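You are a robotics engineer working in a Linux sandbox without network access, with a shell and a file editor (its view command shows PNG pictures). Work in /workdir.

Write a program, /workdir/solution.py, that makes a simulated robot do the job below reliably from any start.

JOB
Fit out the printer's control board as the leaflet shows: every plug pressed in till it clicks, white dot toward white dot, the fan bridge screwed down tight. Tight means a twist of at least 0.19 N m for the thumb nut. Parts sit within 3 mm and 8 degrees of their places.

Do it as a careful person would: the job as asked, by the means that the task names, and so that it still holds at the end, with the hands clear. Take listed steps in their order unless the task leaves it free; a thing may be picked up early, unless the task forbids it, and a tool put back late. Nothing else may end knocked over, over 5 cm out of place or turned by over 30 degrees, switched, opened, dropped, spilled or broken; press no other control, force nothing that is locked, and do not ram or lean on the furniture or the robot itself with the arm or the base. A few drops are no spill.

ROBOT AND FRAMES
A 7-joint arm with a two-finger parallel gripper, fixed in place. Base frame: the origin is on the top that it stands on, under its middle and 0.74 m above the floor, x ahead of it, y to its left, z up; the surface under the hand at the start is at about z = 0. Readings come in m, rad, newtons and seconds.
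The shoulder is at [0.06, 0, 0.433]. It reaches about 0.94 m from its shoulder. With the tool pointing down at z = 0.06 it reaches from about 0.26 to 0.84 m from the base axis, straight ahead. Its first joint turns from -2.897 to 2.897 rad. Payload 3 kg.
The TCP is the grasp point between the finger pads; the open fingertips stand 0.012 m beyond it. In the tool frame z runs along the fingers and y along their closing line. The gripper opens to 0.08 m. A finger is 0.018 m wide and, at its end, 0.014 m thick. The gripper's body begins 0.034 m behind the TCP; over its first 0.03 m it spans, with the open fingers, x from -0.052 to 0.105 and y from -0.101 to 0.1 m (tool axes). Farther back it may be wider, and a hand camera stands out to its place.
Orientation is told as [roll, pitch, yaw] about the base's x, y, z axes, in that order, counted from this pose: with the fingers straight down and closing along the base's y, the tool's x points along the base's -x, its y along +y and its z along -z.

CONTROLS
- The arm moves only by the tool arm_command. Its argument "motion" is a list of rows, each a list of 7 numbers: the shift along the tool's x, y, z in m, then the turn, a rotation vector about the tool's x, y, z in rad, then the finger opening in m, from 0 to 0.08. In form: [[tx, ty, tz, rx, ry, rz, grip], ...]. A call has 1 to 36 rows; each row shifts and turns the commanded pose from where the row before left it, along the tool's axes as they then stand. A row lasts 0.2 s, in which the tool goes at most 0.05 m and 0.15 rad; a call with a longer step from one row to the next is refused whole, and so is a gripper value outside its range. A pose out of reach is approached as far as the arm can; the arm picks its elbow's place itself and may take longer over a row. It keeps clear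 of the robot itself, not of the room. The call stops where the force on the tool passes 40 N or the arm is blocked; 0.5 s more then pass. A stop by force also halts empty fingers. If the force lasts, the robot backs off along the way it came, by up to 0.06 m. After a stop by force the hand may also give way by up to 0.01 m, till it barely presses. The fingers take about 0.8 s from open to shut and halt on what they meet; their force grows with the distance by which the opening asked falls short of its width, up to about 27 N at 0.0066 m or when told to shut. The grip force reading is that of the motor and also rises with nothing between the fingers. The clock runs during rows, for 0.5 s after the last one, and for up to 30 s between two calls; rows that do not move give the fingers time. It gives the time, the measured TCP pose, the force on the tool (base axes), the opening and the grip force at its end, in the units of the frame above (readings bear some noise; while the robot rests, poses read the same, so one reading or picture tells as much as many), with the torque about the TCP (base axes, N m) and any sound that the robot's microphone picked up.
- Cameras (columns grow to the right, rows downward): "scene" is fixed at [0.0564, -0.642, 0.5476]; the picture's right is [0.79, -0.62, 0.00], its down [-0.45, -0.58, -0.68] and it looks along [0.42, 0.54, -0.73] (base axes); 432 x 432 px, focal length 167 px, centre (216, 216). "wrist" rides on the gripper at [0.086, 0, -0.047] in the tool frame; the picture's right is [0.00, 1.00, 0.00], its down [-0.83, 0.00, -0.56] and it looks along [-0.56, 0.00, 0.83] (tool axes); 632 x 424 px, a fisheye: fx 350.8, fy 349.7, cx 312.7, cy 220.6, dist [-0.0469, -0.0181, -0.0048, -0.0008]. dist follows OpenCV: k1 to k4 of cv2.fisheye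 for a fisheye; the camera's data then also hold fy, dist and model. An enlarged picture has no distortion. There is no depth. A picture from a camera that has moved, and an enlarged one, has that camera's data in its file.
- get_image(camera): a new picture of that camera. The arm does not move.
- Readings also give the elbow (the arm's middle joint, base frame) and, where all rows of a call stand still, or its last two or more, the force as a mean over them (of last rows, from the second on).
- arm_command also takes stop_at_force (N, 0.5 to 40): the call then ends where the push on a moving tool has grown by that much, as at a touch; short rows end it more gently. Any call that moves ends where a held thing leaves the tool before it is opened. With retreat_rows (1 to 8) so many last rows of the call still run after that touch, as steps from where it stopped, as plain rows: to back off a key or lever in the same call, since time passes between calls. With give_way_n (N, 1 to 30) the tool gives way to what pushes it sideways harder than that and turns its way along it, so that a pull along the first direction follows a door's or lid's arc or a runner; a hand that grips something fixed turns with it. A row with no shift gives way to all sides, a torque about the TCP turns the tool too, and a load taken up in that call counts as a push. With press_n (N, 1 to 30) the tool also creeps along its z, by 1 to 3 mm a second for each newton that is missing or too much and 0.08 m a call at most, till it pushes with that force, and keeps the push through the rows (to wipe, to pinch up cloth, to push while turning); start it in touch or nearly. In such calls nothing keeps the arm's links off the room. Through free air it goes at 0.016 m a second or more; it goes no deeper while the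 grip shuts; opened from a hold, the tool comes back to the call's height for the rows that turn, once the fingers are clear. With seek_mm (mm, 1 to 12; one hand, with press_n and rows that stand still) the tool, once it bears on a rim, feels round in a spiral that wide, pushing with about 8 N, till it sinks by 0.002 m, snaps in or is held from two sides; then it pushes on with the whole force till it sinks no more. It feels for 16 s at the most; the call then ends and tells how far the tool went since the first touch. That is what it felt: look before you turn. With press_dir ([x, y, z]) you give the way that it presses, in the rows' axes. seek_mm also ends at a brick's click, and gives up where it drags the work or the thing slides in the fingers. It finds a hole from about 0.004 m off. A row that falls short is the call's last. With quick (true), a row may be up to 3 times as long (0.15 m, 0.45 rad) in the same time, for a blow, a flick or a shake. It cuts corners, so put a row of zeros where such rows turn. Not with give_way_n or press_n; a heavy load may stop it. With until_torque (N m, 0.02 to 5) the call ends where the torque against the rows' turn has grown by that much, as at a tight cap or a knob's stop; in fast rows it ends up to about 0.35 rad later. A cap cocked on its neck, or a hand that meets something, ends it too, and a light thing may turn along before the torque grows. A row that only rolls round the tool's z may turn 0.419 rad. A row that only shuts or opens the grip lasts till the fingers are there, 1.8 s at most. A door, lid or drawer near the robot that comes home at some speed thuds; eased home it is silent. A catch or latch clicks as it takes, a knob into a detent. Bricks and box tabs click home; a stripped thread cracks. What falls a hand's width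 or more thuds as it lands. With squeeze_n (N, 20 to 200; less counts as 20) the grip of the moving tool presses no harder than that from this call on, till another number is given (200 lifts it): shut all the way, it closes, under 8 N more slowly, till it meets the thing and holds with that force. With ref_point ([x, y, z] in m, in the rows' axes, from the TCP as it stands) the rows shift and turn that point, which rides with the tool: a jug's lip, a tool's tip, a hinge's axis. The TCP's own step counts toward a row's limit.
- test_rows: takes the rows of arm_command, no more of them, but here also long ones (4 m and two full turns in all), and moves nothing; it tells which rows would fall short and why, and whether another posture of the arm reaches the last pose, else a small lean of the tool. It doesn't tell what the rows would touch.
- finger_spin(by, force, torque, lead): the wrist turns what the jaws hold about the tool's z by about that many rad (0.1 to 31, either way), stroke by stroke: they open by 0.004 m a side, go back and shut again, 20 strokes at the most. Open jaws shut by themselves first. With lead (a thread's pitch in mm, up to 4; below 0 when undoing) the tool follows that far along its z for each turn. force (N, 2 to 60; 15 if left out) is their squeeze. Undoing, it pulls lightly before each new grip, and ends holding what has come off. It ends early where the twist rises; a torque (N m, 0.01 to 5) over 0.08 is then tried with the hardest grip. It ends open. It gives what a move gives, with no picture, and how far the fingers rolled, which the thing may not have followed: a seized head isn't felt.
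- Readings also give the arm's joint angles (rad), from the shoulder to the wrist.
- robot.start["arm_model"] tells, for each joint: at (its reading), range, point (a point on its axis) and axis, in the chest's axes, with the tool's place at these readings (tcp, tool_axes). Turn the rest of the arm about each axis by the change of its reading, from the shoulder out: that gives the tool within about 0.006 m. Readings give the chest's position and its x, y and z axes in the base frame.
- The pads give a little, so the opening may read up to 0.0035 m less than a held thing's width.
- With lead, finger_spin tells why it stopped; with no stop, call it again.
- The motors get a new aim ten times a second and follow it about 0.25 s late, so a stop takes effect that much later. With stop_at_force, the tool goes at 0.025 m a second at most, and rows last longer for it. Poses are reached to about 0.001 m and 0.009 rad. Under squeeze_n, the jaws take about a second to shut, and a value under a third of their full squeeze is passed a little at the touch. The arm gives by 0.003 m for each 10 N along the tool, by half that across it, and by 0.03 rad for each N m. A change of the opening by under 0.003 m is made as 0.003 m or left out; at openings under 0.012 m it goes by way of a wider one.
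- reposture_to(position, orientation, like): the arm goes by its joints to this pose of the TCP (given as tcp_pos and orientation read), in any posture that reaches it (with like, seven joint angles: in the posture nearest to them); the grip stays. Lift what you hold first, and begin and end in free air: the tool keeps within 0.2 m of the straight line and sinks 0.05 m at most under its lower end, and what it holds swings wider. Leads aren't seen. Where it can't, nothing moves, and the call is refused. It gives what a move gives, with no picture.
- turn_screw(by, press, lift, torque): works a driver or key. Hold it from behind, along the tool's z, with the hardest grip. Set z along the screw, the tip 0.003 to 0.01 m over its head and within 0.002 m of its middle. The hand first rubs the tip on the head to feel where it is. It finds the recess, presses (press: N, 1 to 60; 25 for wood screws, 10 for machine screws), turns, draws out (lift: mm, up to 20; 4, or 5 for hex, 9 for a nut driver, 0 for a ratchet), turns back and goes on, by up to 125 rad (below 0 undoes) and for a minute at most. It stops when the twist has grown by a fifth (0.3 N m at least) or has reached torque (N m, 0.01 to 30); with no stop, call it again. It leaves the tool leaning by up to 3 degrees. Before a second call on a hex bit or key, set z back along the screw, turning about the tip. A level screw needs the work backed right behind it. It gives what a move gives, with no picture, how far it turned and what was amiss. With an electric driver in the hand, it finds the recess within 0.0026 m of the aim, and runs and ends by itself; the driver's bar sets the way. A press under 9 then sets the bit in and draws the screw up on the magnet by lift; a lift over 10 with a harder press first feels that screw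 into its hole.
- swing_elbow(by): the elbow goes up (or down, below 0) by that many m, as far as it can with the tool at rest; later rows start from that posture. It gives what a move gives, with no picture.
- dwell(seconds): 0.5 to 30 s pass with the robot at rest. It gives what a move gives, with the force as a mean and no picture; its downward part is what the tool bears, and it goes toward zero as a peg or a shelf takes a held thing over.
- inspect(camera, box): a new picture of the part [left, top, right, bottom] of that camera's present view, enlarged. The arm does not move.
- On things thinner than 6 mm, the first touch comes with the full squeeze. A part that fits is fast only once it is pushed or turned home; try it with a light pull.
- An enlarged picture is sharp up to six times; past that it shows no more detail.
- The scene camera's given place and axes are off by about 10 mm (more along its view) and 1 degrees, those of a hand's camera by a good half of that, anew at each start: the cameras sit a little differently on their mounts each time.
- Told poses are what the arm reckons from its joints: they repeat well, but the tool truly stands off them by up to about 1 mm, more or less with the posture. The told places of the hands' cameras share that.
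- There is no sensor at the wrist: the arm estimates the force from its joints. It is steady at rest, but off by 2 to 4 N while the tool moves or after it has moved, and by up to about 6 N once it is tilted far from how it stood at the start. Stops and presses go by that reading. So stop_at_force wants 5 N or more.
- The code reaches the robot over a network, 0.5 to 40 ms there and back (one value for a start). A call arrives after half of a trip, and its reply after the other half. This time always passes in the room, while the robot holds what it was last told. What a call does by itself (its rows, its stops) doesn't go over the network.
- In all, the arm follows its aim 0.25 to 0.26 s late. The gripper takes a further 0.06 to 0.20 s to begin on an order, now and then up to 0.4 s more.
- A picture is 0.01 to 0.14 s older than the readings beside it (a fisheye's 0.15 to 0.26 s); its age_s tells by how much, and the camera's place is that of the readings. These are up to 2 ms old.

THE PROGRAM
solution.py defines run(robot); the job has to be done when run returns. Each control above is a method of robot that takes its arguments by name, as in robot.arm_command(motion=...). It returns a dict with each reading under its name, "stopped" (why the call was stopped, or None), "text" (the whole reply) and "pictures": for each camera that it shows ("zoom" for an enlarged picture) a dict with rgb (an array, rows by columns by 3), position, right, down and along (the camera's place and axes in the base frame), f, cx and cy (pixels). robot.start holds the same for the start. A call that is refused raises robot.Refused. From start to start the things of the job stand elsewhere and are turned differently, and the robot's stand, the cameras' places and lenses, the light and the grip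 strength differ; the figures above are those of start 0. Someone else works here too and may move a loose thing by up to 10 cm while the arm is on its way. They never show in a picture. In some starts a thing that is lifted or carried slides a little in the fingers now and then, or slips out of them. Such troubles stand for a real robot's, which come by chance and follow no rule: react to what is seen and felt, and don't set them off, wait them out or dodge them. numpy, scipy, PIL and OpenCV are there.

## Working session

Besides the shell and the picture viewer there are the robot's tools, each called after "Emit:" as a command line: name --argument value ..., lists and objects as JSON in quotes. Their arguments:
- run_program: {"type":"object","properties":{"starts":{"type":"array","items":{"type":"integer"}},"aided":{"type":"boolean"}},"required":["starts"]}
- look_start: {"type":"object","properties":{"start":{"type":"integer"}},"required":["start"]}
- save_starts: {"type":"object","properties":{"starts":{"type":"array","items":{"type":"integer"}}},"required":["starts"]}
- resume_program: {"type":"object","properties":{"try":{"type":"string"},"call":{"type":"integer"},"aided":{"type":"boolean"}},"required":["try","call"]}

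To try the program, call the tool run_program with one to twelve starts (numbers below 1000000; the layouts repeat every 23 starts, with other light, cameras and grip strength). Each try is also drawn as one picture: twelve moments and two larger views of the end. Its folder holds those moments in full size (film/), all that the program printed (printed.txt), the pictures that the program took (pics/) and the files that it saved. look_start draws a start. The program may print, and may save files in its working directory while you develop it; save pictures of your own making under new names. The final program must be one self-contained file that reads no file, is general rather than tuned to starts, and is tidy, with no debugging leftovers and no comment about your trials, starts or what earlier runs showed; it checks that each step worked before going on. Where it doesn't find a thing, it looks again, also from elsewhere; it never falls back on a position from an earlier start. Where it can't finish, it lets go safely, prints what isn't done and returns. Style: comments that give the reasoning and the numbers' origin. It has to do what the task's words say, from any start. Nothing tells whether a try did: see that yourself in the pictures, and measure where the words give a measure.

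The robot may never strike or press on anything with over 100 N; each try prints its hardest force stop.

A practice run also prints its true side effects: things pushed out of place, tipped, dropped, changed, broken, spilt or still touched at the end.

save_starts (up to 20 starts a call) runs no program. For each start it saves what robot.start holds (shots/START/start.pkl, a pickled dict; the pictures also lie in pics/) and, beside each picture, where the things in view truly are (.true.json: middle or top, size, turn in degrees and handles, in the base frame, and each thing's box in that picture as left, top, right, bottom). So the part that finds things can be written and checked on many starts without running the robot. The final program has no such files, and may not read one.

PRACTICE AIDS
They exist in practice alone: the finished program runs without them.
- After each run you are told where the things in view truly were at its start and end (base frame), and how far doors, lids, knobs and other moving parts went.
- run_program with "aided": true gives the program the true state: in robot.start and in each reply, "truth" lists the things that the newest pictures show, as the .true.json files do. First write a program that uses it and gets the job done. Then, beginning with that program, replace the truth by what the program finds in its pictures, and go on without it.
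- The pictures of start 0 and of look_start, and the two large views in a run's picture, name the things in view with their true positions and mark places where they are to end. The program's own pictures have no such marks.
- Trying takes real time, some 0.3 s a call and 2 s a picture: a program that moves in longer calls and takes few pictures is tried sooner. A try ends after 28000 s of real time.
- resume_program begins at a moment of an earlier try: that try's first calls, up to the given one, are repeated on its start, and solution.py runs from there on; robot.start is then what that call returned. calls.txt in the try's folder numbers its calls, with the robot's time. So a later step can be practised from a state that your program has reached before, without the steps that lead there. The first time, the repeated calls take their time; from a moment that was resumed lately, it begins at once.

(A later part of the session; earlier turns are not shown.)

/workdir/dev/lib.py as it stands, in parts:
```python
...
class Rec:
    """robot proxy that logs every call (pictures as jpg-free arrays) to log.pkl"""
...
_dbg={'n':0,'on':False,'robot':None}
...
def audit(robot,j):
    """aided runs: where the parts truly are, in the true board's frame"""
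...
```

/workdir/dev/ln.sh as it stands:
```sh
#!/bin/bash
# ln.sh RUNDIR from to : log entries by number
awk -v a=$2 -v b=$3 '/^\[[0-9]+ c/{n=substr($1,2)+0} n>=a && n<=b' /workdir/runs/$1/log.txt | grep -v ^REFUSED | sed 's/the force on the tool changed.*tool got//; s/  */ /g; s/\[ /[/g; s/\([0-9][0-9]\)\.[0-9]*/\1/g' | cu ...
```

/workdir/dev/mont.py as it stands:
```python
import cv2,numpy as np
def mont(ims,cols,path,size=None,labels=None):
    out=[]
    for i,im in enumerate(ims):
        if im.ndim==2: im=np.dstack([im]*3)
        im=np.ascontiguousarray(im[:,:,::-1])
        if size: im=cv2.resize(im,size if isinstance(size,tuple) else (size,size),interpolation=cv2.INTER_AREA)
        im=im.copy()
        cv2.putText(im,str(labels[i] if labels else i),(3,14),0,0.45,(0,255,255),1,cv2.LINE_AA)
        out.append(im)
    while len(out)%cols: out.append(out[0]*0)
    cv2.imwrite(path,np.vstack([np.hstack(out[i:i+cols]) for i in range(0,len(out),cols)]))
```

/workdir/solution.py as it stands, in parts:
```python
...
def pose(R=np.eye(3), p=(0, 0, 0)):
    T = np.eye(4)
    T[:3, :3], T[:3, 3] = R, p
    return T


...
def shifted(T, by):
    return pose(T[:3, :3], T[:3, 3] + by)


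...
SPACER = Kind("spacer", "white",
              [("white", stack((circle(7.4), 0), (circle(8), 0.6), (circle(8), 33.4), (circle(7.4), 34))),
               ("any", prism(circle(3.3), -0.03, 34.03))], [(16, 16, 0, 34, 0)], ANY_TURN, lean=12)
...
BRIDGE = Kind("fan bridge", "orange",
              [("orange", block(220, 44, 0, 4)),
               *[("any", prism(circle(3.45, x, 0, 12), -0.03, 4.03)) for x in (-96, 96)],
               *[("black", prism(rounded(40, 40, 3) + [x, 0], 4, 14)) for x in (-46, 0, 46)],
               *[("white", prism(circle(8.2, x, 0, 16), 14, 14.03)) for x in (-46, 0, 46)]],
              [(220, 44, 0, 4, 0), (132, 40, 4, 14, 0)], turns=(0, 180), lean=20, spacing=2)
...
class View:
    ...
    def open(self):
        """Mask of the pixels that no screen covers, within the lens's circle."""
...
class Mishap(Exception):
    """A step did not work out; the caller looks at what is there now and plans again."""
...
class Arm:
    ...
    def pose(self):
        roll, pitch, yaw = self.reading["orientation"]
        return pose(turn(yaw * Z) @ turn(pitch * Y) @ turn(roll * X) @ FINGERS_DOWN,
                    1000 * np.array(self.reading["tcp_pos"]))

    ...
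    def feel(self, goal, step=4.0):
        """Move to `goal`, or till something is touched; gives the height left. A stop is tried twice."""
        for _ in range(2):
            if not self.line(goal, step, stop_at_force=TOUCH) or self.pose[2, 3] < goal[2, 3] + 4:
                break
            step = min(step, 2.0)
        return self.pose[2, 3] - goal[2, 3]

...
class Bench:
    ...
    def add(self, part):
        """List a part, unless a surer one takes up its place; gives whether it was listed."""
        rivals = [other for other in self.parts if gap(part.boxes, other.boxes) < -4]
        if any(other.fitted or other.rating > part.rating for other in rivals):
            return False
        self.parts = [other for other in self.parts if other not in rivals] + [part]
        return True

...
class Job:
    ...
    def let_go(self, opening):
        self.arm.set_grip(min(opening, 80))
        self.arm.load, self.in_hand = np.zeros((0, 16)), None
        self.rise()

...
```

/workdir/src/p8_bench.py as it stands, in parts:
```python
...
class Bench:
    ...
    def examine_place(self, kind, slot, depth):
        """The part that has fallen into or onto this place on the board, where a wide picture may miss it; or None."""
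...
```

```bash
cd /workdir && cat src/p4_things.py && sed -n 1,227p src/p6_find.py | grep -n "def " 
```

```text
# ----------------------------------------------------------------------------------------------
# The things of the job. All sizes were measured by fitting these models to enlarged pictures.
# A part's frame: the middle of its underside, z up as it is fitted, its white dot toward +y.
# ----------------------------------------------------------------------------------------------

class Kind:
    """A kind of part.

    `main` is its chief colour and `blocks` (w, d, z0, z1, y) are its bulk. `turns` are the turns
    about z that leave it the same. `lean` is how far from upright it may be let go on the table
    and still settle upright: about half its tipping angle, and 0 if it can't stand. `mark` is the
    pose of its white dot. `cube` tells that its body looks much the same from all sides.
    """

    def __init__(self, name, main, solids, blocks, turns=(0,), lean=0, mark=None, fillers=(), spacing=1.0, cube=False):
        self.name, self.main, self.blocks, self.turns, self.lean = name, main, blocks, turns, lean
        self.mark = mark
        self.shape = Shape(solids + ([] if mark is None else [dot(mark)]), spacing, fillers)
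        self.boxes = np.array([box((-w / 2, y - d / 2, z0), (w / 2, y + d / 2, z1)) for w, d, z0, z1, y in blocks])
        self.height = self.shape.high[2]
        self.radius = norm(self.shape.high - self.shape.low) / 2
        self.round = len(turns) > 2
        # Other poses, in its own frame, that only small things tell from the true one.
        centre = np.mean(blocks[-1][2:4]) * Z
        tips = [np.eye(3), about(Y, 180)] + [about(axis, a) for axis in (X, Y) for a in (-90, 90) if cube]
        spins = [about(Z, a) for a in range(0, 360, 90 if cube else 180) if a not in turns[1:]]
        self.lookalikes = [pose(A @ B, centre - A @ B @ centre) for A in tips for B in spins][1:]


def keyed_foot(w, d, height, key):
    side = outline(w, d, key=key)
    return stack((outline(w - 1.6, d - 1.6, key=key - 0.5), 0), (side, 0.8), (side, height))


def dot(T):
    return "white", apply(T, prism(circle(1.5, sides=12), 0, 0.1))


def driver(name, colour):
    return Kind(name, colour,
                [("black", keyed_foot(12.4, 19, 8, 3)), ("purple", block(16.5, 25, 8, 9.6, bevel=0.3)),
                 (colour, block(13.2, 13.7, 9.6, 11.7, 0, -1)),
                 *[(colour, block(1.4, 13.6, 11.7, 22.9, x, -1)) for x in (-5.75, 5.75)]],
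                [(12.4, 19, 0, 8, 0), (16.5, 25, 8, 9.6, 0), (13.2, 13.7, 9.6, 22.9, -1)],
                lean=13, mark=pose(p=(5.4, 9.6, 9.6)), fillers=[(colour, block(11.5, 13.4, 11.7, 22.8, 0, -1))])


def fuse(name, colour):
    blades = [stack((outline(0.3, 3.5, 0, y), 0), (outline(1.2, 5.2, 0, y), 0.7), (outline(1.2, 5.2, 0, y), 6.7))
              for y in (-4.6, 4.6)]
    return Kind(name, colour, [(colour, block(5.3, 19, 6.7, 19, bevel=0.7)), *[("white", b) for b in blades]],
                [(1.2, 14.4, 0, 6.7, 0), (5.3, 19, 6.7, 19, 0)], turns=(0, 180))


ANY_TURN = tuple(range(0, 360, 15))
BLUE, GOLD = driver("blue driver", "blue"), driver("gold driver", "yellow")
RED, YELLOW = fuse("red fuse", "red"), fuse("yellow fuse", "yellow")
GREEN = Kind("green plug", "green",
             [("green", keyed_foot(12, 9, 7.9, 2.5)), ("green", block(15, 15, 7.9, 21.8, bevel=0.8)),
              *[("black", block(4.6, 0.1, 10.8, 16.9, x, -7.55)) for x in (-3.6, 3.6)]],
             [(12, 9, 0, 7.9, 0), (15, 15, 7.9, 21.8, 0)], lean=10, mark=pose(p=(5, 5, 21.8)), cube=True)
RELAY = Kind("relay", "orange",
             [("black", keyed_foot(12, 16, 5.9, 3)), ("orange", block(17, 22, 5.9, 23.8, bevel=0.8))],
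             [(12, 16, 0, 5.9, 0), (17, 22, 5.9, 23.8, 0)], lean=10, mark=pose(p=(5.5, 8, 23.8)), cube=True)
RADIO = Kind("wireless module", "blue",
             [("black", keyed_foot(6, 19, 7.9, 2)), ("blue", block(1.6, 24, 7.9, 39.9)),
              ("white", block(2.6, 21.2, 10.2, 29.4, -2.0, bevel=0.5)), ("black", block(2.6, 20.2, 10.4, 29.4, 2.0)),
              *[("yellow", block(0.1, 1.2, 32, 38, -0.85, y)) for y in np.arange(-8.6, 4, 3)]],
             [(6, 19, 0, 7.9, 0), (1.6, 24, 7.9, 39.9, 0), (6.7, 21.2, 10.2, 29.4, 0)],
             mark=pose(about(Y, -90), (-0.8, 9, 36)))
STICK = Kind("firmware stick", "teal",
             [("white", block(4.4, 12.1, 0, 12.4)),
              ("teal", stack((rounded(8.3, 18, 3), 12.4), (rounded(8.3, 18, 3), 40.4), (rounded(5.3, 15, 1.5), 42)))],
             [(4.4, 12.1, 0, 12.4, 0), (8.3, 18, 12.4, 42, 0)], turns=(0, 180))
SPACER = Kind("spacer", "white",
              [("white", stack((circle(7.4), 0), (circle(8), 0.6), (circle(8), 33.4), (circle(7.4), 34))),
               ("any", prism(circle(3.3), -0.03, 34.03))], [(16, 16, 0, 34, 0)], ANY_TURN, lean=12)
NUT = Kind("thumb nut", "yellow",
           [("yellow", prism(circle(12.4), 5, 14)), ("any", prism(circle(3.35), -0.03, 14.03))],
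           [(14, 14, 0, 5, 0), (24.6, 24.6, 5, 14, 0)], ANY_TURN, lean=20,
           fillers=[("yellow", prism(circle(7), 0, 5))])
BRIDGE = Kind("fan bridge", "orange",
              [("orange", block(220, 44, 0, 4)),
               *[("any", prism(circle(3.45, x, 0, 12), -0.03, 4.03)) for x in (-96, 96)],
               *[("black", prism(rounded(40, 40, 3) + [x, 0], 4, 14)) for x in (-46, 0, 46)],
               *[("white", prism(circle(8.2, x, 0, 16), 14, 14.03)) for x in (-46, 0, 46)]],
              [(220, 44, 0, 4, 0), (132, 40, 4, 14, 0)], turns=(0, 180), lean=20, spacing=2)
KINDS = (BLUE, GOLD, GREEN, RED, YELLOW, RELAY, RADIO, STICK, SPACER, BRIDGE, NUT)

# The board's frame: the middle of the circuit board's top, x along it, y toward the leaflet.
BOARD_TOP = 9.8
POSTS = ((-96, 35), (96, 35))
POST_TOP = 45.4
SEAT = 1.4          # the sockets' floor
SOCKETS = [  # plug, x, y, opening w and d, height; in the leaflet's order (its steps 2 to 7)
    *[(BLUE, x, 35, 13.05, 19.6, 7.4) for x in (-64, -32, 0, 32)], (GOLD, 64, 35, 13.05, 19.6, 7.4),
    *[(GREEN, x, -40, 12.6, 9.6, 7.4) for x in (-92, -66, -40)],
    (RED, -12, -40, 1.8, 15, 6.3), (YELLOW, 10, -40, 1.8, 15, 6.3), (RELAY, 38, -40, 12.6, 16.6, 5.4),
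    (RADIO, 68, -40, 6.6, 19.6, 7.4), (STICK, 94, -40, 5, 12.5, 10.5)]
BRIDGE_SEAT = SEAT + SPACER.height
NUT_SEAT = BRIDGE_SEAT + 4

# The leaflet's steps: a part, its place on the board, and how deep it goes in or on. A nut's
# place is on the tip of its thread.
STEPS = [*[(kind, (x, y, SEAT), h - SEAT) for kind, x, y, _, _, h in SOCKETS],
         *[(SPACER, (x, y, SEAT), POST_TOP - SEAT) for x, y in POSTS],
         (BRIDGE, (0, 35, BRIDGE_SEAT), POST_TOP - BRIDGE_SEAT),
         *[(NUT, (x, y, POST_TOP - 0.5), 0.5) for x, y in POSTS]]


def board_model():
    solids = [("pcb", block(220, 140, -1.6, 0))]
    boxes = [box((-110, -70, -6), (110, 70, 0)), box((-129, -87, -10), (129, 87, -5.7)),
             box((-105, -8, 0), (-83, 2, 8)), box((-71, 61, 0), (71, 68, 6))]
    for kind, x, y, w, d, h in SOCKETS:
        wall = 1.5 if kind is STICK else 2
        profile = ((wall, 0), (wall, h), (1, h), (0, h - 1), (0, 0))    # with the 1 mm lead-in
        solids += [("any", stack(*[(outline(w + 2 * out, d + 2 * out, x, y)[[k - 1, k]], z) for out, z in profile]))
                   for k in range(4)]
        boxes.append(box((x - w / 2 - wall, y - d / 2 - wall, 0), (x + w / 2 + wall, y + d / 2 + wall, h)))
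        if len(kind.turns) == 1:
            solids.append(dot(pose(p=(x + w / 2 + 2.7, y + d / 2 + 6.2, -0.05))))
    solids += [("any", block(12.7, 6.3, 0, 6, x, 64.5)) for x in range(-64, 65, 32)]
    solids += [("any", prism(circle(4, x, -3, 16), 0, 7.8)) for x in (-100, -88)]
    for x, y in POSTS:
        thread, tip = circle(3.05, x, y, 16), circle(2.2, x, y, 16)
        solids += [("any", prism(circle(2.8, x, y, 16), 0, 35.4)),
                   ("any", stack((thread, 35.4), (thread, 45.1), (tip, POST_TOP)))]
        boxes.append(box((x - 3, y - 3, 0), (x + 3, y + 3, POST_TOP)))
    return Shape(solids, 1.6, [("any", block(258, 174, -9.8, -5.8))]), np.array(boxes)


BOARD, BOARD_BOXES = board_model()
WALL = np.array([box((-2000, 390, 0), (2000, 900, 2000))])      # behind the leaflet, with its cable trunk
PCB, PLATE = Shape([("pcb", block(220, 140, -1.6, 0))], 50), Shape([("white", block(258, 174, -9.8, -5.8))], 50)
TERMINALS = Shape([("green", block(w + 5, d + 5, 0, h, x, y)) for kind, x, y, w, d, h in SOCKETS if kind is GREEN], 50)


def holder_model(pockets):
    """A 6 mm tray with pockets (x, y, w, d) whose walls stand 4.5 mm high."""
    solids = [("white", block(w, d, 6, 10.5, x, y)) for x, y, w, d in pockets]
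    solids.append(("white", prism(rounded(188, 128, 8), 0, 6)))
    return Shape(solids, 2.5), np.array([box(corners.min(0), corners.max(0)) for _, corners in solids])


DRIVER_HOLDER = holder_model([(x, y, 17.6, 24.2) for x in (-60, 0, 60) for y in (-35, 35)])
PLUG_HOLDER = holder_model([*[(x, 35, 17.2, 14.2) for x in (-69, -22, 25)], (70, 35, 11.2, 24.2),
                            (-69.5, -35, 6.2, 19.4), (-24, -35, 6.2, 19.4), (46, -35, 9.5, 17.2)])

# The leaflet is a card folded like a roof; its frame is the middle of its front foot.
LEAFLET_HALF, LEAFLET_RIDGE, LEAFLET_BACK = 209, np.array([0, 147, 265]), 190
LEAFLET = Shape([("white", np.array([side * LEAFLET_HALF * X + corner for side in (-1, 1)
                                     for corner in (0 * Y, LEAFLET_RIDGE, LEAFLET_BACK * Y)]))], 6)
LEAFLET_BOXES = np.array([
    box((-LEAFLET_HALF, 0, 0), (LEAFLET_HALF, 0, norm(LEAFLET_RIDGE - foot)), 6,
        pose(swing(Z, LEAFLET_RIDGE - foot), foot))
    for foot in np.outer(np.linspace(0, LEAFLET_BACK, 4), Y)])


@functools.lru_cache
def finger_shape(opening):
    """The fingers as they hide things from the wrist camera (tool frame)."""
    solids = []
    for side in (-1, 1):
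        y = side * (opening / 2 + 7)
        solids += [("any", block(19, 15, -7, 12.8, 0, y)),
                   ("any", stack((outline(21, 10, 0, y + side * 4), -7), (outline(23, 18, 0, y + side * 13), -34)))]
    return Shape(solids, spacing=50)


def pad_shape(opening):
    """The black finger pads, which show wider on the camera's side; a filler covers their grooved faces."""
    return Shape([("black", block(w, d, -4.75, 10.73, x, side * (opening + d) / 2))
                  for w, d, x in ((17.5, 8.35, -0.05), (0.1, 9.37, 8.75)) for side in (-1, 1)], 0.6,
                 [("any", block(18, 2, -5, 11, 0, side * (opening / 2 + 0.7))) for side in (-1, 1)])
13:def white_balance(rgb):
22:def colour_masks(rgb):
36:def place_flat(views, tests, low, high, frame=np.eye(4)):
42:    def score(trials):
59:def rim(w, d, z, count=7):
65:def sight_board(views, near, within):
71:def sight_leaflet(views, board):
72:    def face(half, shares):
82:def sight_holder(views, board, side):
88:def sphere(n):
101:    def __init__(self, kind):
120:    def labels(self, origins, directions):
124:    def sampled(self, view, points):
133:    def guesses(self, view, centre, count):
149:    def agreement(self, T, view):
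159:def mark_seen(kind, T, view):
176:def rated_fit(kind, T, view, sigmas, hold=(0.02, 2)):
185:def best_first(results):
189:def right_way_round(kind, rating, T, view):
196:def plain_pose(kind, T):
203:def grounded(kind, T, eye, floor):
209:def recognise(kind, view, point, floor):
```

```bash
cd /workdir && cat > dev/sol_drop.py <<'EOF'
import sys,time,traceback; sys.path.insert(0,'/workdir/dev')
import lib
from lib import *
# bench test of Job.finish: each part is let go just over its place once
def run(robot):
    out=sys.stdout; sys.stdout=open('log.txt','w'); t0=time.time()
    robot=Rec(robot); J=lib.Job; jobs=[]
    def make(r):
        j=J(r); jobs.append(j); lib._dbg.update(on=True,robot=robot,arm=j.arm,job=j)
        line_up,do_step=j.line_up,j.do_step; dropped=set()
        def lu(move,depth):
            home=line_up(move,depth)
            if j.done not in dropped:
                dropped.add(j.done); k=j.part.kind
                j.arm.feel(shifted(home,(depth-(8 if k is SPACER else 2 if k is BRIDGE else 0.5 if k.lean else 2.5))*Z),1.5)
                j.let_go(j.arm.width+8)
                raise Mishap('TEST let go')
            return home
        def ds(kind,place,depth):
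            print('EMPTY'); p=j.bench.examine_place(kind,j.bench.board@pose(p=place),depth)
            if p: print('FALSEPOS'); j.bench.parts.remove(p)
            return do_step(kind,place,depth)
        j.line_up,j.do_step=lu,ds
        return j
    lib.Job=make
    try: lib.run(robot)
    except Exception: traceback.print_exc(file=sys.stdout); print('CRASH')
    try: audit(robot,jobs[0])
    except Exception: traceback.print_exc(file=sys.stdout)
    print('END done',jobs[0].done,'real',round(time.time()-t0),'cpu',round(time.process_time()),'calls',robot.n)
    sys.stdout.flush(); sys.stdout=out
EOF
cp dev/sol_drop.py solution.py; cat dev/sm.sh; nproc
```

```text
#!/bin/bash
# sm.sh RUNNUMBER : summary of each start
for d in /workdir/runs/$1_start*; do echo "== $(basename $d)"; grep -E "START|MISHAP|END|CRASH|Error|Not fin${2:+|$2}" $d/log.txt | sed 's/  */ /g; s/\[ /[/g; s/text=//; s/\.[0-9][0-9]*//g' | cut -c1-${W:-170}; done
2
```

Emit:
run_program --starts '[129,138,143,140]' --aided true

```text
start 129: the program ran to its end; ended at 1951 s after 1362 calls; force stops 3, the hardest at 47 N; side effects: none; picture: runs/049_start129/film.png
truly, at the start (base frame, m): fan bridge middle [0.292, 0.169, 0.007], turned 26.0 degrees; white spacer middle [0.67, 0.105, 0.017], turned -138.0 degrees; white spacer middle [0.223, -0.273, 0.017], turned 42.0 degrees; blue motor driver middle [0.716, 0.125, 0.008], turned -80.0 degrees; blue motor driver middle [0.84, 0.154, 0.008], turned -139.0 degrees; blue motor driver middle [0.632, 0.323, 0.014], turned -14.0 degrees; blue motor driver middle [0.528, 0.24, 0.008], turned -91.0 degrees; gold motor driver middle [0.398, 0.354, 0.008], turned -92.0 degrees; green terminal plug middle [0.265, -0.062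, 0.014], turned -146.0 degrees; green terminal plug middle [0.164, 0.041, 0.008], turned -67.0 degrees; green terminal plug middle [0.324, 0.064, 0.008], turned 109.0 degrees; red fuse middle [0.442, -0.049, 0.007], turned -137.0 degrees; yellow fuse middle [0.345, -0.246, 0.003], turned 134.0 degrees; orange relay middle [0.454, 0.226, 0.009], turned 21.0 degrees; wireless module middle [0.265, -0.166, 0.026], turned -135.0 degrees; teal firmware stick middle [0.233, -0.099, 0.027], turned -135.0 degrees
truly, at the end (base frame, m): fan bridge middle [0.52, 0.045, 0.052], turned 45.0 degrees; blue motor driver middle [0.497, 0.023, 0.023], turned -135.0 degrees; blue motor driver middle [0.52, 0.046, 0.023], turned -135.0 degrees; gold motor driver middle [0.474, 0.001, 0.023], turned -135.0 degrees; green terminal plug middle [0.513, 0.146, 0.022], turned -135.0 degrees; green terminal plug middle [0.495, 0.127, 0.023], turned -135.0 degrees; green terminal plug middle [0.532, 0.164, 0.022], turned -135.0 degrees; red fuse middle [0.475, 0.108, 0.021], turned -135.0 degrees; yellow fuse middle [0.46, 0.092, 0.021], turned -135.0 degrees; orange relay middle [0.44, 0.072, 0.023], turned -135.0 degrees; wireless module middle [0.419, 0.051, 0.031], turned -135.0 degrees; teal firmware stick middle [0.4, 0.033, 0.032], turned -135.0 degrees; thumb nut middle [0.588, 0.114, 0.056], turned -134.0 degrees; thumb nut middle [0.452, -0.022, 0.056], turned 39.0 degrees; leaflet middle [0.7, -0.109, 0.133], turned -136.0 degrees; plug holder middle [0.291, -0.091, 0.006], turned -135.0 degrees

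start 138: the program ran to its end; ended at 1700 s after 1197 calls; force stops 2, the hardest at 40 N; side effects: none; picture: runs/049_start138/film.png
truly, at the start (base frame, m): fan bridge middle [0.331, -0.376, 0.007], turned -45.0 degrees; white spacer middle [0.411, -0.045, 0.017], turned -120.0 degrees; white spacer middle [0.495, -0.465, 0.017], turned 52.0 degrees; blue motor driver middle [0.222, -0.271, 0.008], turned 120.0 degrees; blue motor driver middle [0.339, -0.178, 0.011], turned 153.0 degrees; blue motor driver middle [0.293, -0.046, 0.008], turned -70.0 degrees; blue motor driver middle [0.171, -0.203, 0.014], turned -59.0 degrees; gold motor driver middle [0.371, -0.142, 0.009], turned 135.0 degrees; green terminal plug middle [0.233, -0.466, 0.008], turned 148.0 degrees; green terminal plug middle [0.577, -0.649, 0.008], turned -82.0 degrees; green terminal plug middle [0.288, -0.58, 0.008], turned -158.0 degrees; red fuse middle [0.477, -0.518, 0.003], turned -81.0 degrees; yellow fuse middle [0.536, -0.25, 0.003], turned 57.0 degrees; orange relay middle [0.245, 0.028, 0.009], turned 149.0 degrees; wireless module middle [0.694, -0.477, 0.026], turned -50.0 degrees; teal firmware stick middle [0.625, -0.502, 0.027], turned -50.0 degrees
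truly, at the end (base frame, m): fan bridge middle [0.449, -0.258, 0.052], turned -45.0 degrees; blue motor driver middle [0.404, -0.213, 0.023], turned -45.0 degrees; blue motor driver middle [0.449, -0.258, 0.023], turned -44.0 degrees; green terminal plug middle [0.331, -0.246, 0.022], turned -45.0 degrees; green terminal plug middle [0.368, -0.283, 0.022], turned -45.0 degrees; green terminal plug middle [0.349, -0.264, 0.022], turned -45.0 degrees; red fuse middle [0.387, -0.303, 0.021], turned -46.0 degrees; yellow fuse middle [0.403, -0.318, 0.021], turned -45.0 degrees; orange relay middle [0.423, -0.338, 0.023], turned -45.0 degrees; wireless module middle [0.445, -0.36, 0.031], turned -45.0 degrees; teal firmware stick middle [0.462, -0.378, 0.032], turned -45.0 degrees; thumb nut middle [0.517, -0.326, 0.056], turned 178.0 degrees; thumb nut middle [0.381, -0.19, 0.056], turned -175.0 degrees; leaflet middle [0.667, -0.155, 0.133], turned -34.0 degrees; plug holder middle [0.623, -0.445, 0.006], turned -50.0 degrees; driver holder middle [0.157, -0.161, 0.006], turned -48.0 degrees

start 143: the program ran to its end; ended at 1789 s after 1252 calls; force stops 3, the hardest at 48 N; side effects: none; picture: runs/049_start143/film.png
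truly, at the start (base frame, m): fan bridge middle [0.472, 0.305, 0.007], turned -135.0 degrees; white spacer middle [0.531, 0.483, 0.017], turned -27.0 degrees; white spacer middle [0.249, 0.09, 0.017], turned -50.0 degrees; blue motor driver middle [0.633, 0.537, 0.008], turned -23.0 degrees; blue motor driver middle [0.476, 0.421, 0.008], turned 92.0 degrees; blue motor driver middle [0.786, 0.328, 0.008], turned -75.0 degrees; blue motor driver middle [0.554, 0.338, 0.009], turned 142.0 degrees; gold motor driver middle [0.579, 0.419, 0.008], turned -45.0 degrees; green terminal plug middle [0.335, -0.127, 0.008], turned -16.0 degrees; green terminal plug middle [0.457, -0.037, 0.008], turned 168.0 degrees; green terminal plug middle [0.233, -0.072, 0.008], turned -171.0 degrees; red fuse middle [0.349, 0.274, 0.003], turned 80.0 degrees; yellow fuse middle [0.402, 0.17, 0.003], turned 146.0 degrees; orange relay middle [0.359, 0.339, 0.009], turned 145.0 degrees; wireless module middle [0.336, -0.025, 0.026], turned -135.0 degrees; teal firmware stick middle [0.304, 0.042, 0.027], turned -135.0 degrees
truly, at the end (base frame, m): fan bridge middle [0.591, 0.187, 0.052], turned -135.0 degrees; blue motor driver middle [0.59, 0.187, 0.023], turned -135.0 degrees; blue motor driver middle [0.636, 0.233, 0.023], turned -135.0 degrees; green terminal plug middle [0.584, 0.287, 0.022], turned -135.0 degrees; green terminal plug middle [0.602, 0.306, 0.022], turned -135.0 degrees; green terminal plug middle [0.566, 0.269, 0.022], turned -135.0 degrees; red fuse middle [0.546, 0.249, 0.021], turned -135.0 degrees; yellow fuse middle [0.531, 0.234, 0.021], turned 45.0 degrees; orange relay middle [0.511, 0.214, 0.023], turned -135.0 degrees; wireless module middle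 [0.489, 0.192, 0.031], turned -136.0 degrees; teal firmware stick middle [0.471, 0.174, 0.032], turned 45.0 degrees; thumb nut middle [0.658, 0.255, 0.056], turned -131.0 degrees; thumb nut middle [0.523, 0.119, 0.056], turned -65.0 degrees; leaflet middle [0.805, 0.053, 0.133], turned -126.0 degrees; driver holder middle [0.728, 0.417, 0.006], turned -135.0 degrees; plug holder middle [0.36, 0.05, 0.006], turned -135.0 degrees

start 140: the program ran to its end; ended at 1741 s after 1204 calls; force stops 1, the hardest at 42 N; side effects: none; picture: runs/049_start140/film.png
truly, at the start (base frame, m): fan bridge middle [0.366, -0.27, 0.007], turned -45.0 degrees; white spacer middle [0.452, -0.383, 0.017], turned -154.0 degrees; white spacer middle [0.628, -0.174, 0.017], turned 142.0 degrees; blue motor driver middle [0.378, 0.074, 0.008], turned -59.0 degrees; blue motor driver middle [0.377, -0.372, 0.008], turned 80.0 degrees; blue motor driver middle [0.5, -0.047, 0.008], turned -106.0 degrees; blue motor driver middle [0.218, -0.122, 0.008], turned 165.0 degrees; gold motor driver middle [0.3, -0.364, 0.008], turned -95.0 degrees; green terminal plug middle [0.632, -0.239, 0.008], turned -46.0 degrees; green terminal plug middle [0.471, -0.423, 0.008], turned -123.0 degrees; green terminal plug middle [0.729, -0.245, 0.008], turned 79.0 degrees; red fuse middle [0.706, -0.468, 0.005], turned -87.0 degrees; yellow fuse middle [0.513, -0.386, 0.003], turned -148.0 degrees; orange relay middle [0.168, -0.138, 0.009], turned 21.0 degrees; wireless module middle [0.713, -0.414, 0.026], turned -46.0 degrees; teal firmware stick middle [0.645, -0.444, 0.027], turned -46.0 degrees
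truly, at the end (base frame, m): fan bridge middle [0.484, -0.151, 0.052], turned -45.0 degrees; blue motor driver middle [0.484, -0.152, 0.023], turned -45.0 degrees; blue motor driver middle [0.439, -0.107, 0.023], turned -45.0 degrees; green terminal plug middle [0.367, -0.14, 0.023], turned -45.0 degrees; green terminal plug middle [0.385, -0.158, 0.022], turned -45.0 degrees; green terminal plug middle [0.403, -0.177, 0.022], turned -45.0 degrees; red fuse middle [0.423, -0.196, 0.021], turned -45.0 degrees; yellow fuse middle [0.438, -0.212, 0.021], turned -46.0 degrees; orange relay middle [0.458, -0.232, 0.023], turned -45.0 degrees; wireless module middle [0.48, -0.253, 0.031], turned -45.0 degrees; teal firmware stick middle [0.498, -0.271, 0.032], turned 136.0 degrees; thumb nut middle [0.417, -0.084, 0.056], turned 115.0 degrees; thumb nut middle [0.552, -0.22, 0.056], turned 53.0 degrees; leaflet middle [0.557, 0.106, 0.133], turned -47.0 degrees; driver holder middle [0.255, -0.014, 0.006], turned -45.0 degrees; plug holder middle [0.64, -0.387, 0.006], turned -46.0 degrees
```

```bash
cd /workdir && cp dev/final_v3.py solution.py; python - <<'EOF'
import re,glob,collections
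E=collections.defaultdict(list);O=collections.defaultdict(list)
for d in sorted(glob.glob('runs/049_start*')):
    empty=False
    for l in open(d+'/log.txt'):
        if l.startswith('EMPTY'): empty=True
        m=re.match(r'\[(\d+) c\d+\] inplace ([a-z ]+?) \[.*ratings=\[(.*?)\] off=\[(.*?)\]',l)
        if m:
            (E if empty else O)[m[2]].append((float(m[3]),d[-3:]+':'+m[1],[round(float(x)) for x in m[4].split()])); empty=False
for k in E:
    print(k,'| empty',sorted(round(x[0],2) for x in E[k])[-5:],'| after drop',sorted(round(x[0],2) for x in O[k]))
    print('    low:',[x for x in O[k] if x[0]<1.2])
EOF
grep -c FALSEPOS runs/049_start*/log.txt; dev/sm.sh 049 | grep -v "TEST let go"
```

```text
blue driver | empty [0.33, 0.34, 0.35, 0.36, 0.37] | after drop [0.25, 0.25, 1.34, 1.36, 1.44, 1.46, 1.47, 1.48, 1.51, 1.51, 1.51, 1.51, 1.53, 1.55, 1.57, 1.59, 1.6, 1.65]
    low: [(0.25, '138:150', [1, 0, 6]), (0.25, '138:158', [-1, -1, 6])]
gold driver | empty [0.27, 0.28, 0.32, 0.35] | after drop [0.23, 1.25, 1.34, 1.38, 1.51]
    low: [(0.23, '138:198', [1, -1, 0])]
green plug | empty [0.77, 0.77, 0.8, 0.8, 0.81] | after drop [0.6, 0.62, 0.65, 0.72, 0.75, 0.8, 0.87, 1.2, 1.3, 1.36, 1.42, 1.45, 1.46, 1.46, 1.46, 1.46, 1.47, 1.49, 1.49]
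    low: [(0.87, '129:301', [-2, -4, 6]), (0.65, '129:328', [1, -1, 6]), (0.72, '129:341', [0, 0, 0]), (0.62, '129:350', [0, 0, 0]), (0.6, '129:359', [-1, 0, 0]), (0.75, '129:379', [1, 0, 0]), (0.8, '143:218', [1, 0, 0])]
red fuse | empty [0.48, 0.5, 0.51, 0.55] | after drop [1.63, 1.66, 1.68, 1.69]
    low: []
yellow fuse | empty [0.45, 0.5, 0.52, 0.55] | after drop [0.5, 1.65, 1.67, 1.72, 1.8]
    low: [(0.5, '143:355', [0, -1, 0])]
relay | empty [0.16, 0.19, 0.23, 0.3] | after drop [1.7, 1.76, 1.78, 1.8]
    low: []
wireless module | empty [0.29, 0.46, 0.6, 0.91] | after drop [1.2, 1.24, 1.31, 1.45]
    low: []
firmware stick | empty [0.21, 0.41, 0.41, 0.42] | after drop [0.42, 1.72, 1.8, 1.84]
    low: [(0.42, '140:466', [-2, 0, 9])]
spacer | empty [0.26, 0.27, 0.29, 0.35, 0.41] | after drop [1.06, 1.08, 1.2, 1.27, 1.3, 1.31, 1.31, 1.31, 1.33, 1.36]
    low: [(1.08, '143:495', [0, 0, 0]), (1.06, '143:521', [1, 0, -1])]
fan bridge | empty [0.23, 0.26, 0.27, 0.32] | after drop [1.65, 1.68, 1.69, 1.72]
    low: []
thumb nut | empty [0.13, 0.13, 0.13, 0.18, 0.18] | after drop [1.25, 1.26, 1.26, 1.27, 1.29, 1.32, 1.34, 1.35]
    low: []
runs/049_start129/log.txt:0
runs/049_start138/log.txt:0
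runs/049_start140/log.txt:0
runs/049_start143/log.txt:0
== 049_start129
[44 c60] START count=[4 0 3 1 2 1 1 1 2 1 2] t=60
[322 c598] MISHAP something is in the way over the board at=[514 144 57] t=813
[335 c626] MISHAP something is in the way over the board at=[515 146 59] t=850
[346 c648] MISHAP the held thing left the tool; the commanded pose is now the measured one at=[425 283 86] t=880
[355 c663] MISHAP the held thing left the tool; the commanded pose is now the measured one at=[424 260 84] t=900
[373 c699] MISHAP something is in the way over the board at=[514 145. 57] t=953
[386 c727] MISHAP something is in the way over the board at=[515. 146 57] t=990
END done 18 real 1533 cpu 150 calls 1362
== 049_start138
[34 c49] START count=[4 1 3 1 1 1 1 1 2 1 2] t=47
[147 c274] MISHAP the held thing left the tool; the commanded pose is now the measured one at=[220 -369 93] t=362
[155 c294] MISHAP the held thing left the tool; the commanded pose is now the measured one at=[127. -372 105. ] t=393
[194 c366] MISHAP the held thing left the tool; the commanded pose is now the measured one at=[351 -185 87] t=490
END done 18 real 1328 cpu 121 calls 1197
== 049_start140
[38 c51] START count=[4 1 3 1 1 1 1 1 2 1 2] t=48
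END done 18 real 1336 cpu 123 calls 1201
== 049_start143
[35 c46] START count=[4 1 3 1 1 1 1 1 2 1 2] t=40
[215 c391] MISHAP the held thing left the tool; the commanded pose is now the measured one at=[464 -36 83] t=512
[352 c670] MISHAP the held thing left the tool; the commanded pose is now the measured one at=[418 358 81] t=901
[512 c954] MISHAP the spacer didn't go down the post at=[658 255 73] t=1256
[542 c1001] MISHAP the spacer didn't go down the post at=[658 255 73] t=1317
END done 18 real 1435 cpu 135 calls 1252
```

```bash
cd /workdir && W=190 dev/ln.sh 049_start129 294 400 | grep -v -E "\] (depth|lineup|plan|grip|set) " ; cat dev/show.py
```

```text
[294 c544] held green plug [514 147 30] up [0. -0. 1.] ratings=[1.33] change=[-0.59 0.22 0.56 -0.33 0.66 -0.01]
[296 c544] place green plug [514 146 31 ] up [0. -0. 1.] score=0.69 board=[-0.03 0.25 0.04 -0.01 -0.03 -0.07]
[298 c547] MISHAP text=TEST let go at=[514 145 80] t=729
[299 c552] board score=0.55 step=[-0.21 0.24 0.2 ]
[300 c552] scan blobs=['white [483 141] 151', 'white [521 181] 189', 'white [502 159] 146', 'white [476 107] 139', 'white [527 146] 162', 'white [507 88] 233', 'white [560 141] 200', 'white 
[301 c554] inplace green plug [510 141 28] up [-0.06 0.03 1. ] ratings=[0.87] off=[-2.37 -4.49 6.14]
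[303 c556] refit green plug [165 42 8.2] up [1. -0. -0.] ratings=[1.78 1.78] dot=0 change=[-0.87 0.6 0.66 -0.48 -0.01 0.11] settle=-0.54
[306 c565] held green plug [387 290 74] up [1. 0.01 0. ] ratings=[1.86] change=[-0.78 0.41 0.47 0.32 -0.07 -0.01]
[310 c572] refit green plug [387 292 7.4] up [-1. 0.01 0.04] ratings=[1.74 1.74] dot=0 change=[-0.38 1.96 -0.6 137 -113 -3.98] settle=0.2
[313 c579] held green plug [396 284 76] up [0.03 0. 1. ] ratings=[1.75] change=[1.74 -0.11 1.53 -0.11 -1.39 0.06]
[317 c587] refit green plug [398 284 10] up [0.01 -0. 1. ] ratings=[1.82 1.82] dot=1 change=[2.58 1.42 -0.16 -0.75 -0.6 178] settle=0.16
[320 c595] held green plug [514 147 78] up [0.01 0.01 1. ] ratings=[1.57] change=[-1.04 0.54 0.28 0.87 0.21 0.08]
[322 c598] MISHAP text=something is in the way over the board at=[514 144 57] t=813
[323 c603] held green plug [425 284 79] up [0. -0. 1.] ratings=[1.71] change=[-1.08 0.21 0.37 0. 0.19 0.04]
[326 c611] board score=0.53 step=[0.05 -0.03 0.41]
[327 c611] scan blobs=['white [483 139] 146', 'white [501 157] 140', 'white [519 174] 111', 'white [462 90] 123', 'white [477 106] 145', 'white [528 144] 146', 'white [508 87] 230', 'white [
[328 c613] inplace green plug [514 145 28] up [0.02 0.01 1. ] ratings=[0.65] off=[0.88 -0.71 5.88]
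[330 c615] refit green plug [425 285 10] up [0. -0. 1.] ratings=[1.83 1.83] dot=1 change=[0.76 1.89 -0.17 -0.17 0.1 -0.24] settle=0.16
[333 c623] held green plug [512 146 77] up [0. 0.01 1. ] ratings=[1.59] change=[0.51 0.87 1.37 0.23 0.09 -0. ]
[335 c626] MISHAP text=something is in the way over the board at=[515 146 59] t=850
[336 c631] held green plug [424 284 78] up [0. -0. 1.] ratings=[1.72] change=[-0.4 -0.36 0.15 0.03 0.16 0.08]
[339 c639] board score=0.54 step=[-0.21 0.12 0.17]
[340 c639] scan blobs=['white [484 140] 137', 'white [501 157] 140', 'white [520 180] 202', 'white [462 91] 120', 'white [477 106] 136', 'white [526 147] 172', 'white [507 88] 234', 'white [
[341 c641] inplace green plug [513 145 22] up [-0. -0.01 1. ] ratings=[0.72] off=[0. -0.25 0.09]
[343 c643] refit green plug [425 283 11 ] up [0. -0. 1.] ratings=[1.82 1.82] dot=1 change=[0.79 0.29 0.06 0.07 0.17 -0.41] settle=0.0
[346 c648] MISHAP text=the held thing left the tool; the commanded pose is now the measured one at=[425 283 86] t=880
[347 c652] scan blobs=['green [517 130] 79', 'green [423 257] 280', 'white [447 130] 658']
[348 c653] examine green plug [512 136 21] up [-0.71 -0.51 -0.49] ratings=[0.96]
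[349 c654] examine green plug [422 260 10] up [-1. -0.01 -0.02] ratings=[1.68]
[350 c656] inplace green plug [514 146 22] up [0.02 0.01 1. ] ratings=[0.62] off=[0.38 -0.42 0.17]
[352 c658] refit green plug [423 259 7.8] up [-1. -0.01 0.01] ratings=[1.83 1.83] dot=0 change=[0.26 -1.01 -0.36 -1.17 -1.04 0.22] settle=-0.2
[355 c663] MISHAP text=the held thing left the tool; the commanded pose is now the measured one at=[424 260 84] t=900
[356 c667] scan blobs=['green [519 133] 68', 'green [506 289] 276', 'white [453 136] 370']
[357 c668] examine green plug [513 135 18 ] up [-0.45 0.84 0.32] ratings=[0.85]
[358 c669] examine green plug [504 288 9.4] up [1. -0. 0.] ratings=[1.53]
[359 c671] inplace green plug [513 146 22] up [0.02 0. 1. ] ratings=[0.6] off=[-0.71 -0.26 0.16]
[361 c673] refit green plug [505 288 7.8] up [1. -0.01 0.03] ratings=[1.81 1.81] dot=0 change=[-0.15 -0.15 0.04 1.38 0.45 0.12] settle=-0.2
[364 c680] held green plug [439 297 77] up [0.11 0. 0.99] ratings=[1.74] change=[2.35 -0.16 0.71 0.3 1.18 0.42]
[368 c688] refit green plug [438 297 10] up [0.01 0. 1. ] ratings=[1.79 1.79] dot=1 change=[0.13 -0.03 -0.41 0.3 -0.56 -0.08] settle=0.32
[371 c696] held green plug [514 147 78] up [0.01 -0. 1. ] ratings=[1.56] change=[-0.58 0.95 0.14 0.08 0.31 0.03]
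[373 c699] MISHAP text=something is in the way over the board at=[514 145 57] t=953
[374 c704] held green plug [424 283 78] up [0. 0. 1.] ratings=[1.77] change=[-0.37 -0.4 0.31 0.05 0.08 0.08]
[377 c712] board score=0.55 step=[0.06 0.08 0.28]
[378 c712] scan blobs=['white [482 139] 140', 'white [521 180] 220', 'white [501 157] 142', 'white [476 105] 144', 'white [526 146] 201', 'white [562 146] 384', 'white [507 87] 229', 'white 
[379 c714] inplace green plug [514 146 22] up [-0. -0.01 1. ] ratings=[0.75] off=[0.79 0.16 0. ]
[381 c716] refit green plug [425 284 10] up [0. 0. 1.] ratings=[1.83 1.83] dot=1 change=[0.55 0.81 -0.57 -0.25 0.1 -0.32] settle=0.47
[384 c724] held green plug [514 146 78] up [0. 0. 1.] ratings=[1.59] change=[-0.22 1.04 0.24 0.13 0.09 0.23]
[386 c727] MISHAP text=something is in the way over the board at=[515 146 57] t=990
[387 c732] held green plug [425 282 81] up [0.06 -0. 1. ] ratings=[1.81] change=[1.42 -0.52 -2.81 -0.16 3.32 0.02]
[390 c740] board score=0.54 step=[0.19 0.21 0.47]
[391 c740] scan blobs=['green [504 154] 47', 'white [482 140] 147', 'white [521 181] 221', 'white [500 158] 131', 'white [475 106] 118', 'white [524 148] 195', 'white [506 88] 226', 'white [
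[392 c741] examine green plug [514 153 15] up [-0.26 0.96 0.08] ratings=[0.45]
[393 c743] inplace green plug [510 143 27] up [-0.07 0. 1. ] ratings=[1.2] off=[-3.24 -2.17 5.43]
[394 c746] plugged green plug [512 144 24] up [-0.13 0.06 0.99] ratings=[1.03] off=[-0.1 -0.96 2.03] lean=8.29 true=[]
[395 c750] right off=[0.89 -0.19 -4.98] force=[-9.4 0. 27] heard=snap width=14
[396 c754] plugged green plug [512 145 22] up [-0.07 0.01 1. ] ratings=[1.37] off=[-0.29 -0.28 0.3 ] lean=4.29 true=[]
[397 c758] right off=[0.49 -0.29 -0.48] force=[-4.2 0.2 9.9] heard=snap width=13
[398 c762] plugged green plug [513 145 22] up [0. 0.01 1. ] ratings=[1.4] off=[-0.32 -0.48 -0.13] lean=0.68 true=[]
[399 c762] DONE green plug t=1037
EMPTY
[400 c764] inplace green plug [495 127 22] up [-0.01 0. 1. ] ratings=[0.77] off=[-0.36 -0.08 0.1 ]
"""show.py RUNDIR:n,n,n RUNDIR:n ... -> pics/a.jpg (env RAW, R cols, S size)"""
from lib import *
S=int(os.environ.get('S',330)); C=int(os.environ.get('R',4)); ims=[]
for a in sys.argv[1:]:
    r,ns=a.split(':'); r=r.replace('_','_start') if 'start' not in r else r
    for n in ns.split(','):
        d=dbg(f'/workdir/runs/{r}/dbg/{int(n):03d}.pkl'); v=d['view']; im=v.rgb.copy()
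        if not os.environ.get('RAW'):
            if d['T'] is not None: im=draw(v,d['kind'].shape,d['T'],im)
            if d['kw'].get('_board') is not None: im=draw(v,BOARD,d['kw']['_board'],im)
        k=S/max(im.shape[:2]); im=cv2.resize(im,None,fx=k,fy=k,interpolation=cv2.INTER_AREA); o=np.zeros((S,S,3),np.uint8); o[:im.shape[0],:im.shape[1]]=im[:S,:S]
        cv2.putText(o,f"{r.split('start')[1]}:{n} {d['tag']}",(3,14),0,.5,(255,0,255),1); ims.append(o)
while len(ims)%C and len(ims)>C: ims.append(ims[0]*0)
cv2.imwrite('/workdir/pics/a.jpg',np.vstack([np.hstack(ims[i:i+C]) for i in range(0,len(ims),C)])[:,:,::-1])
```

```bash
cd /workdir/dev && S=380 python show.py 049_129:301,328,341,379,393,394 049_143:495,521
```

```text
(no output)
```

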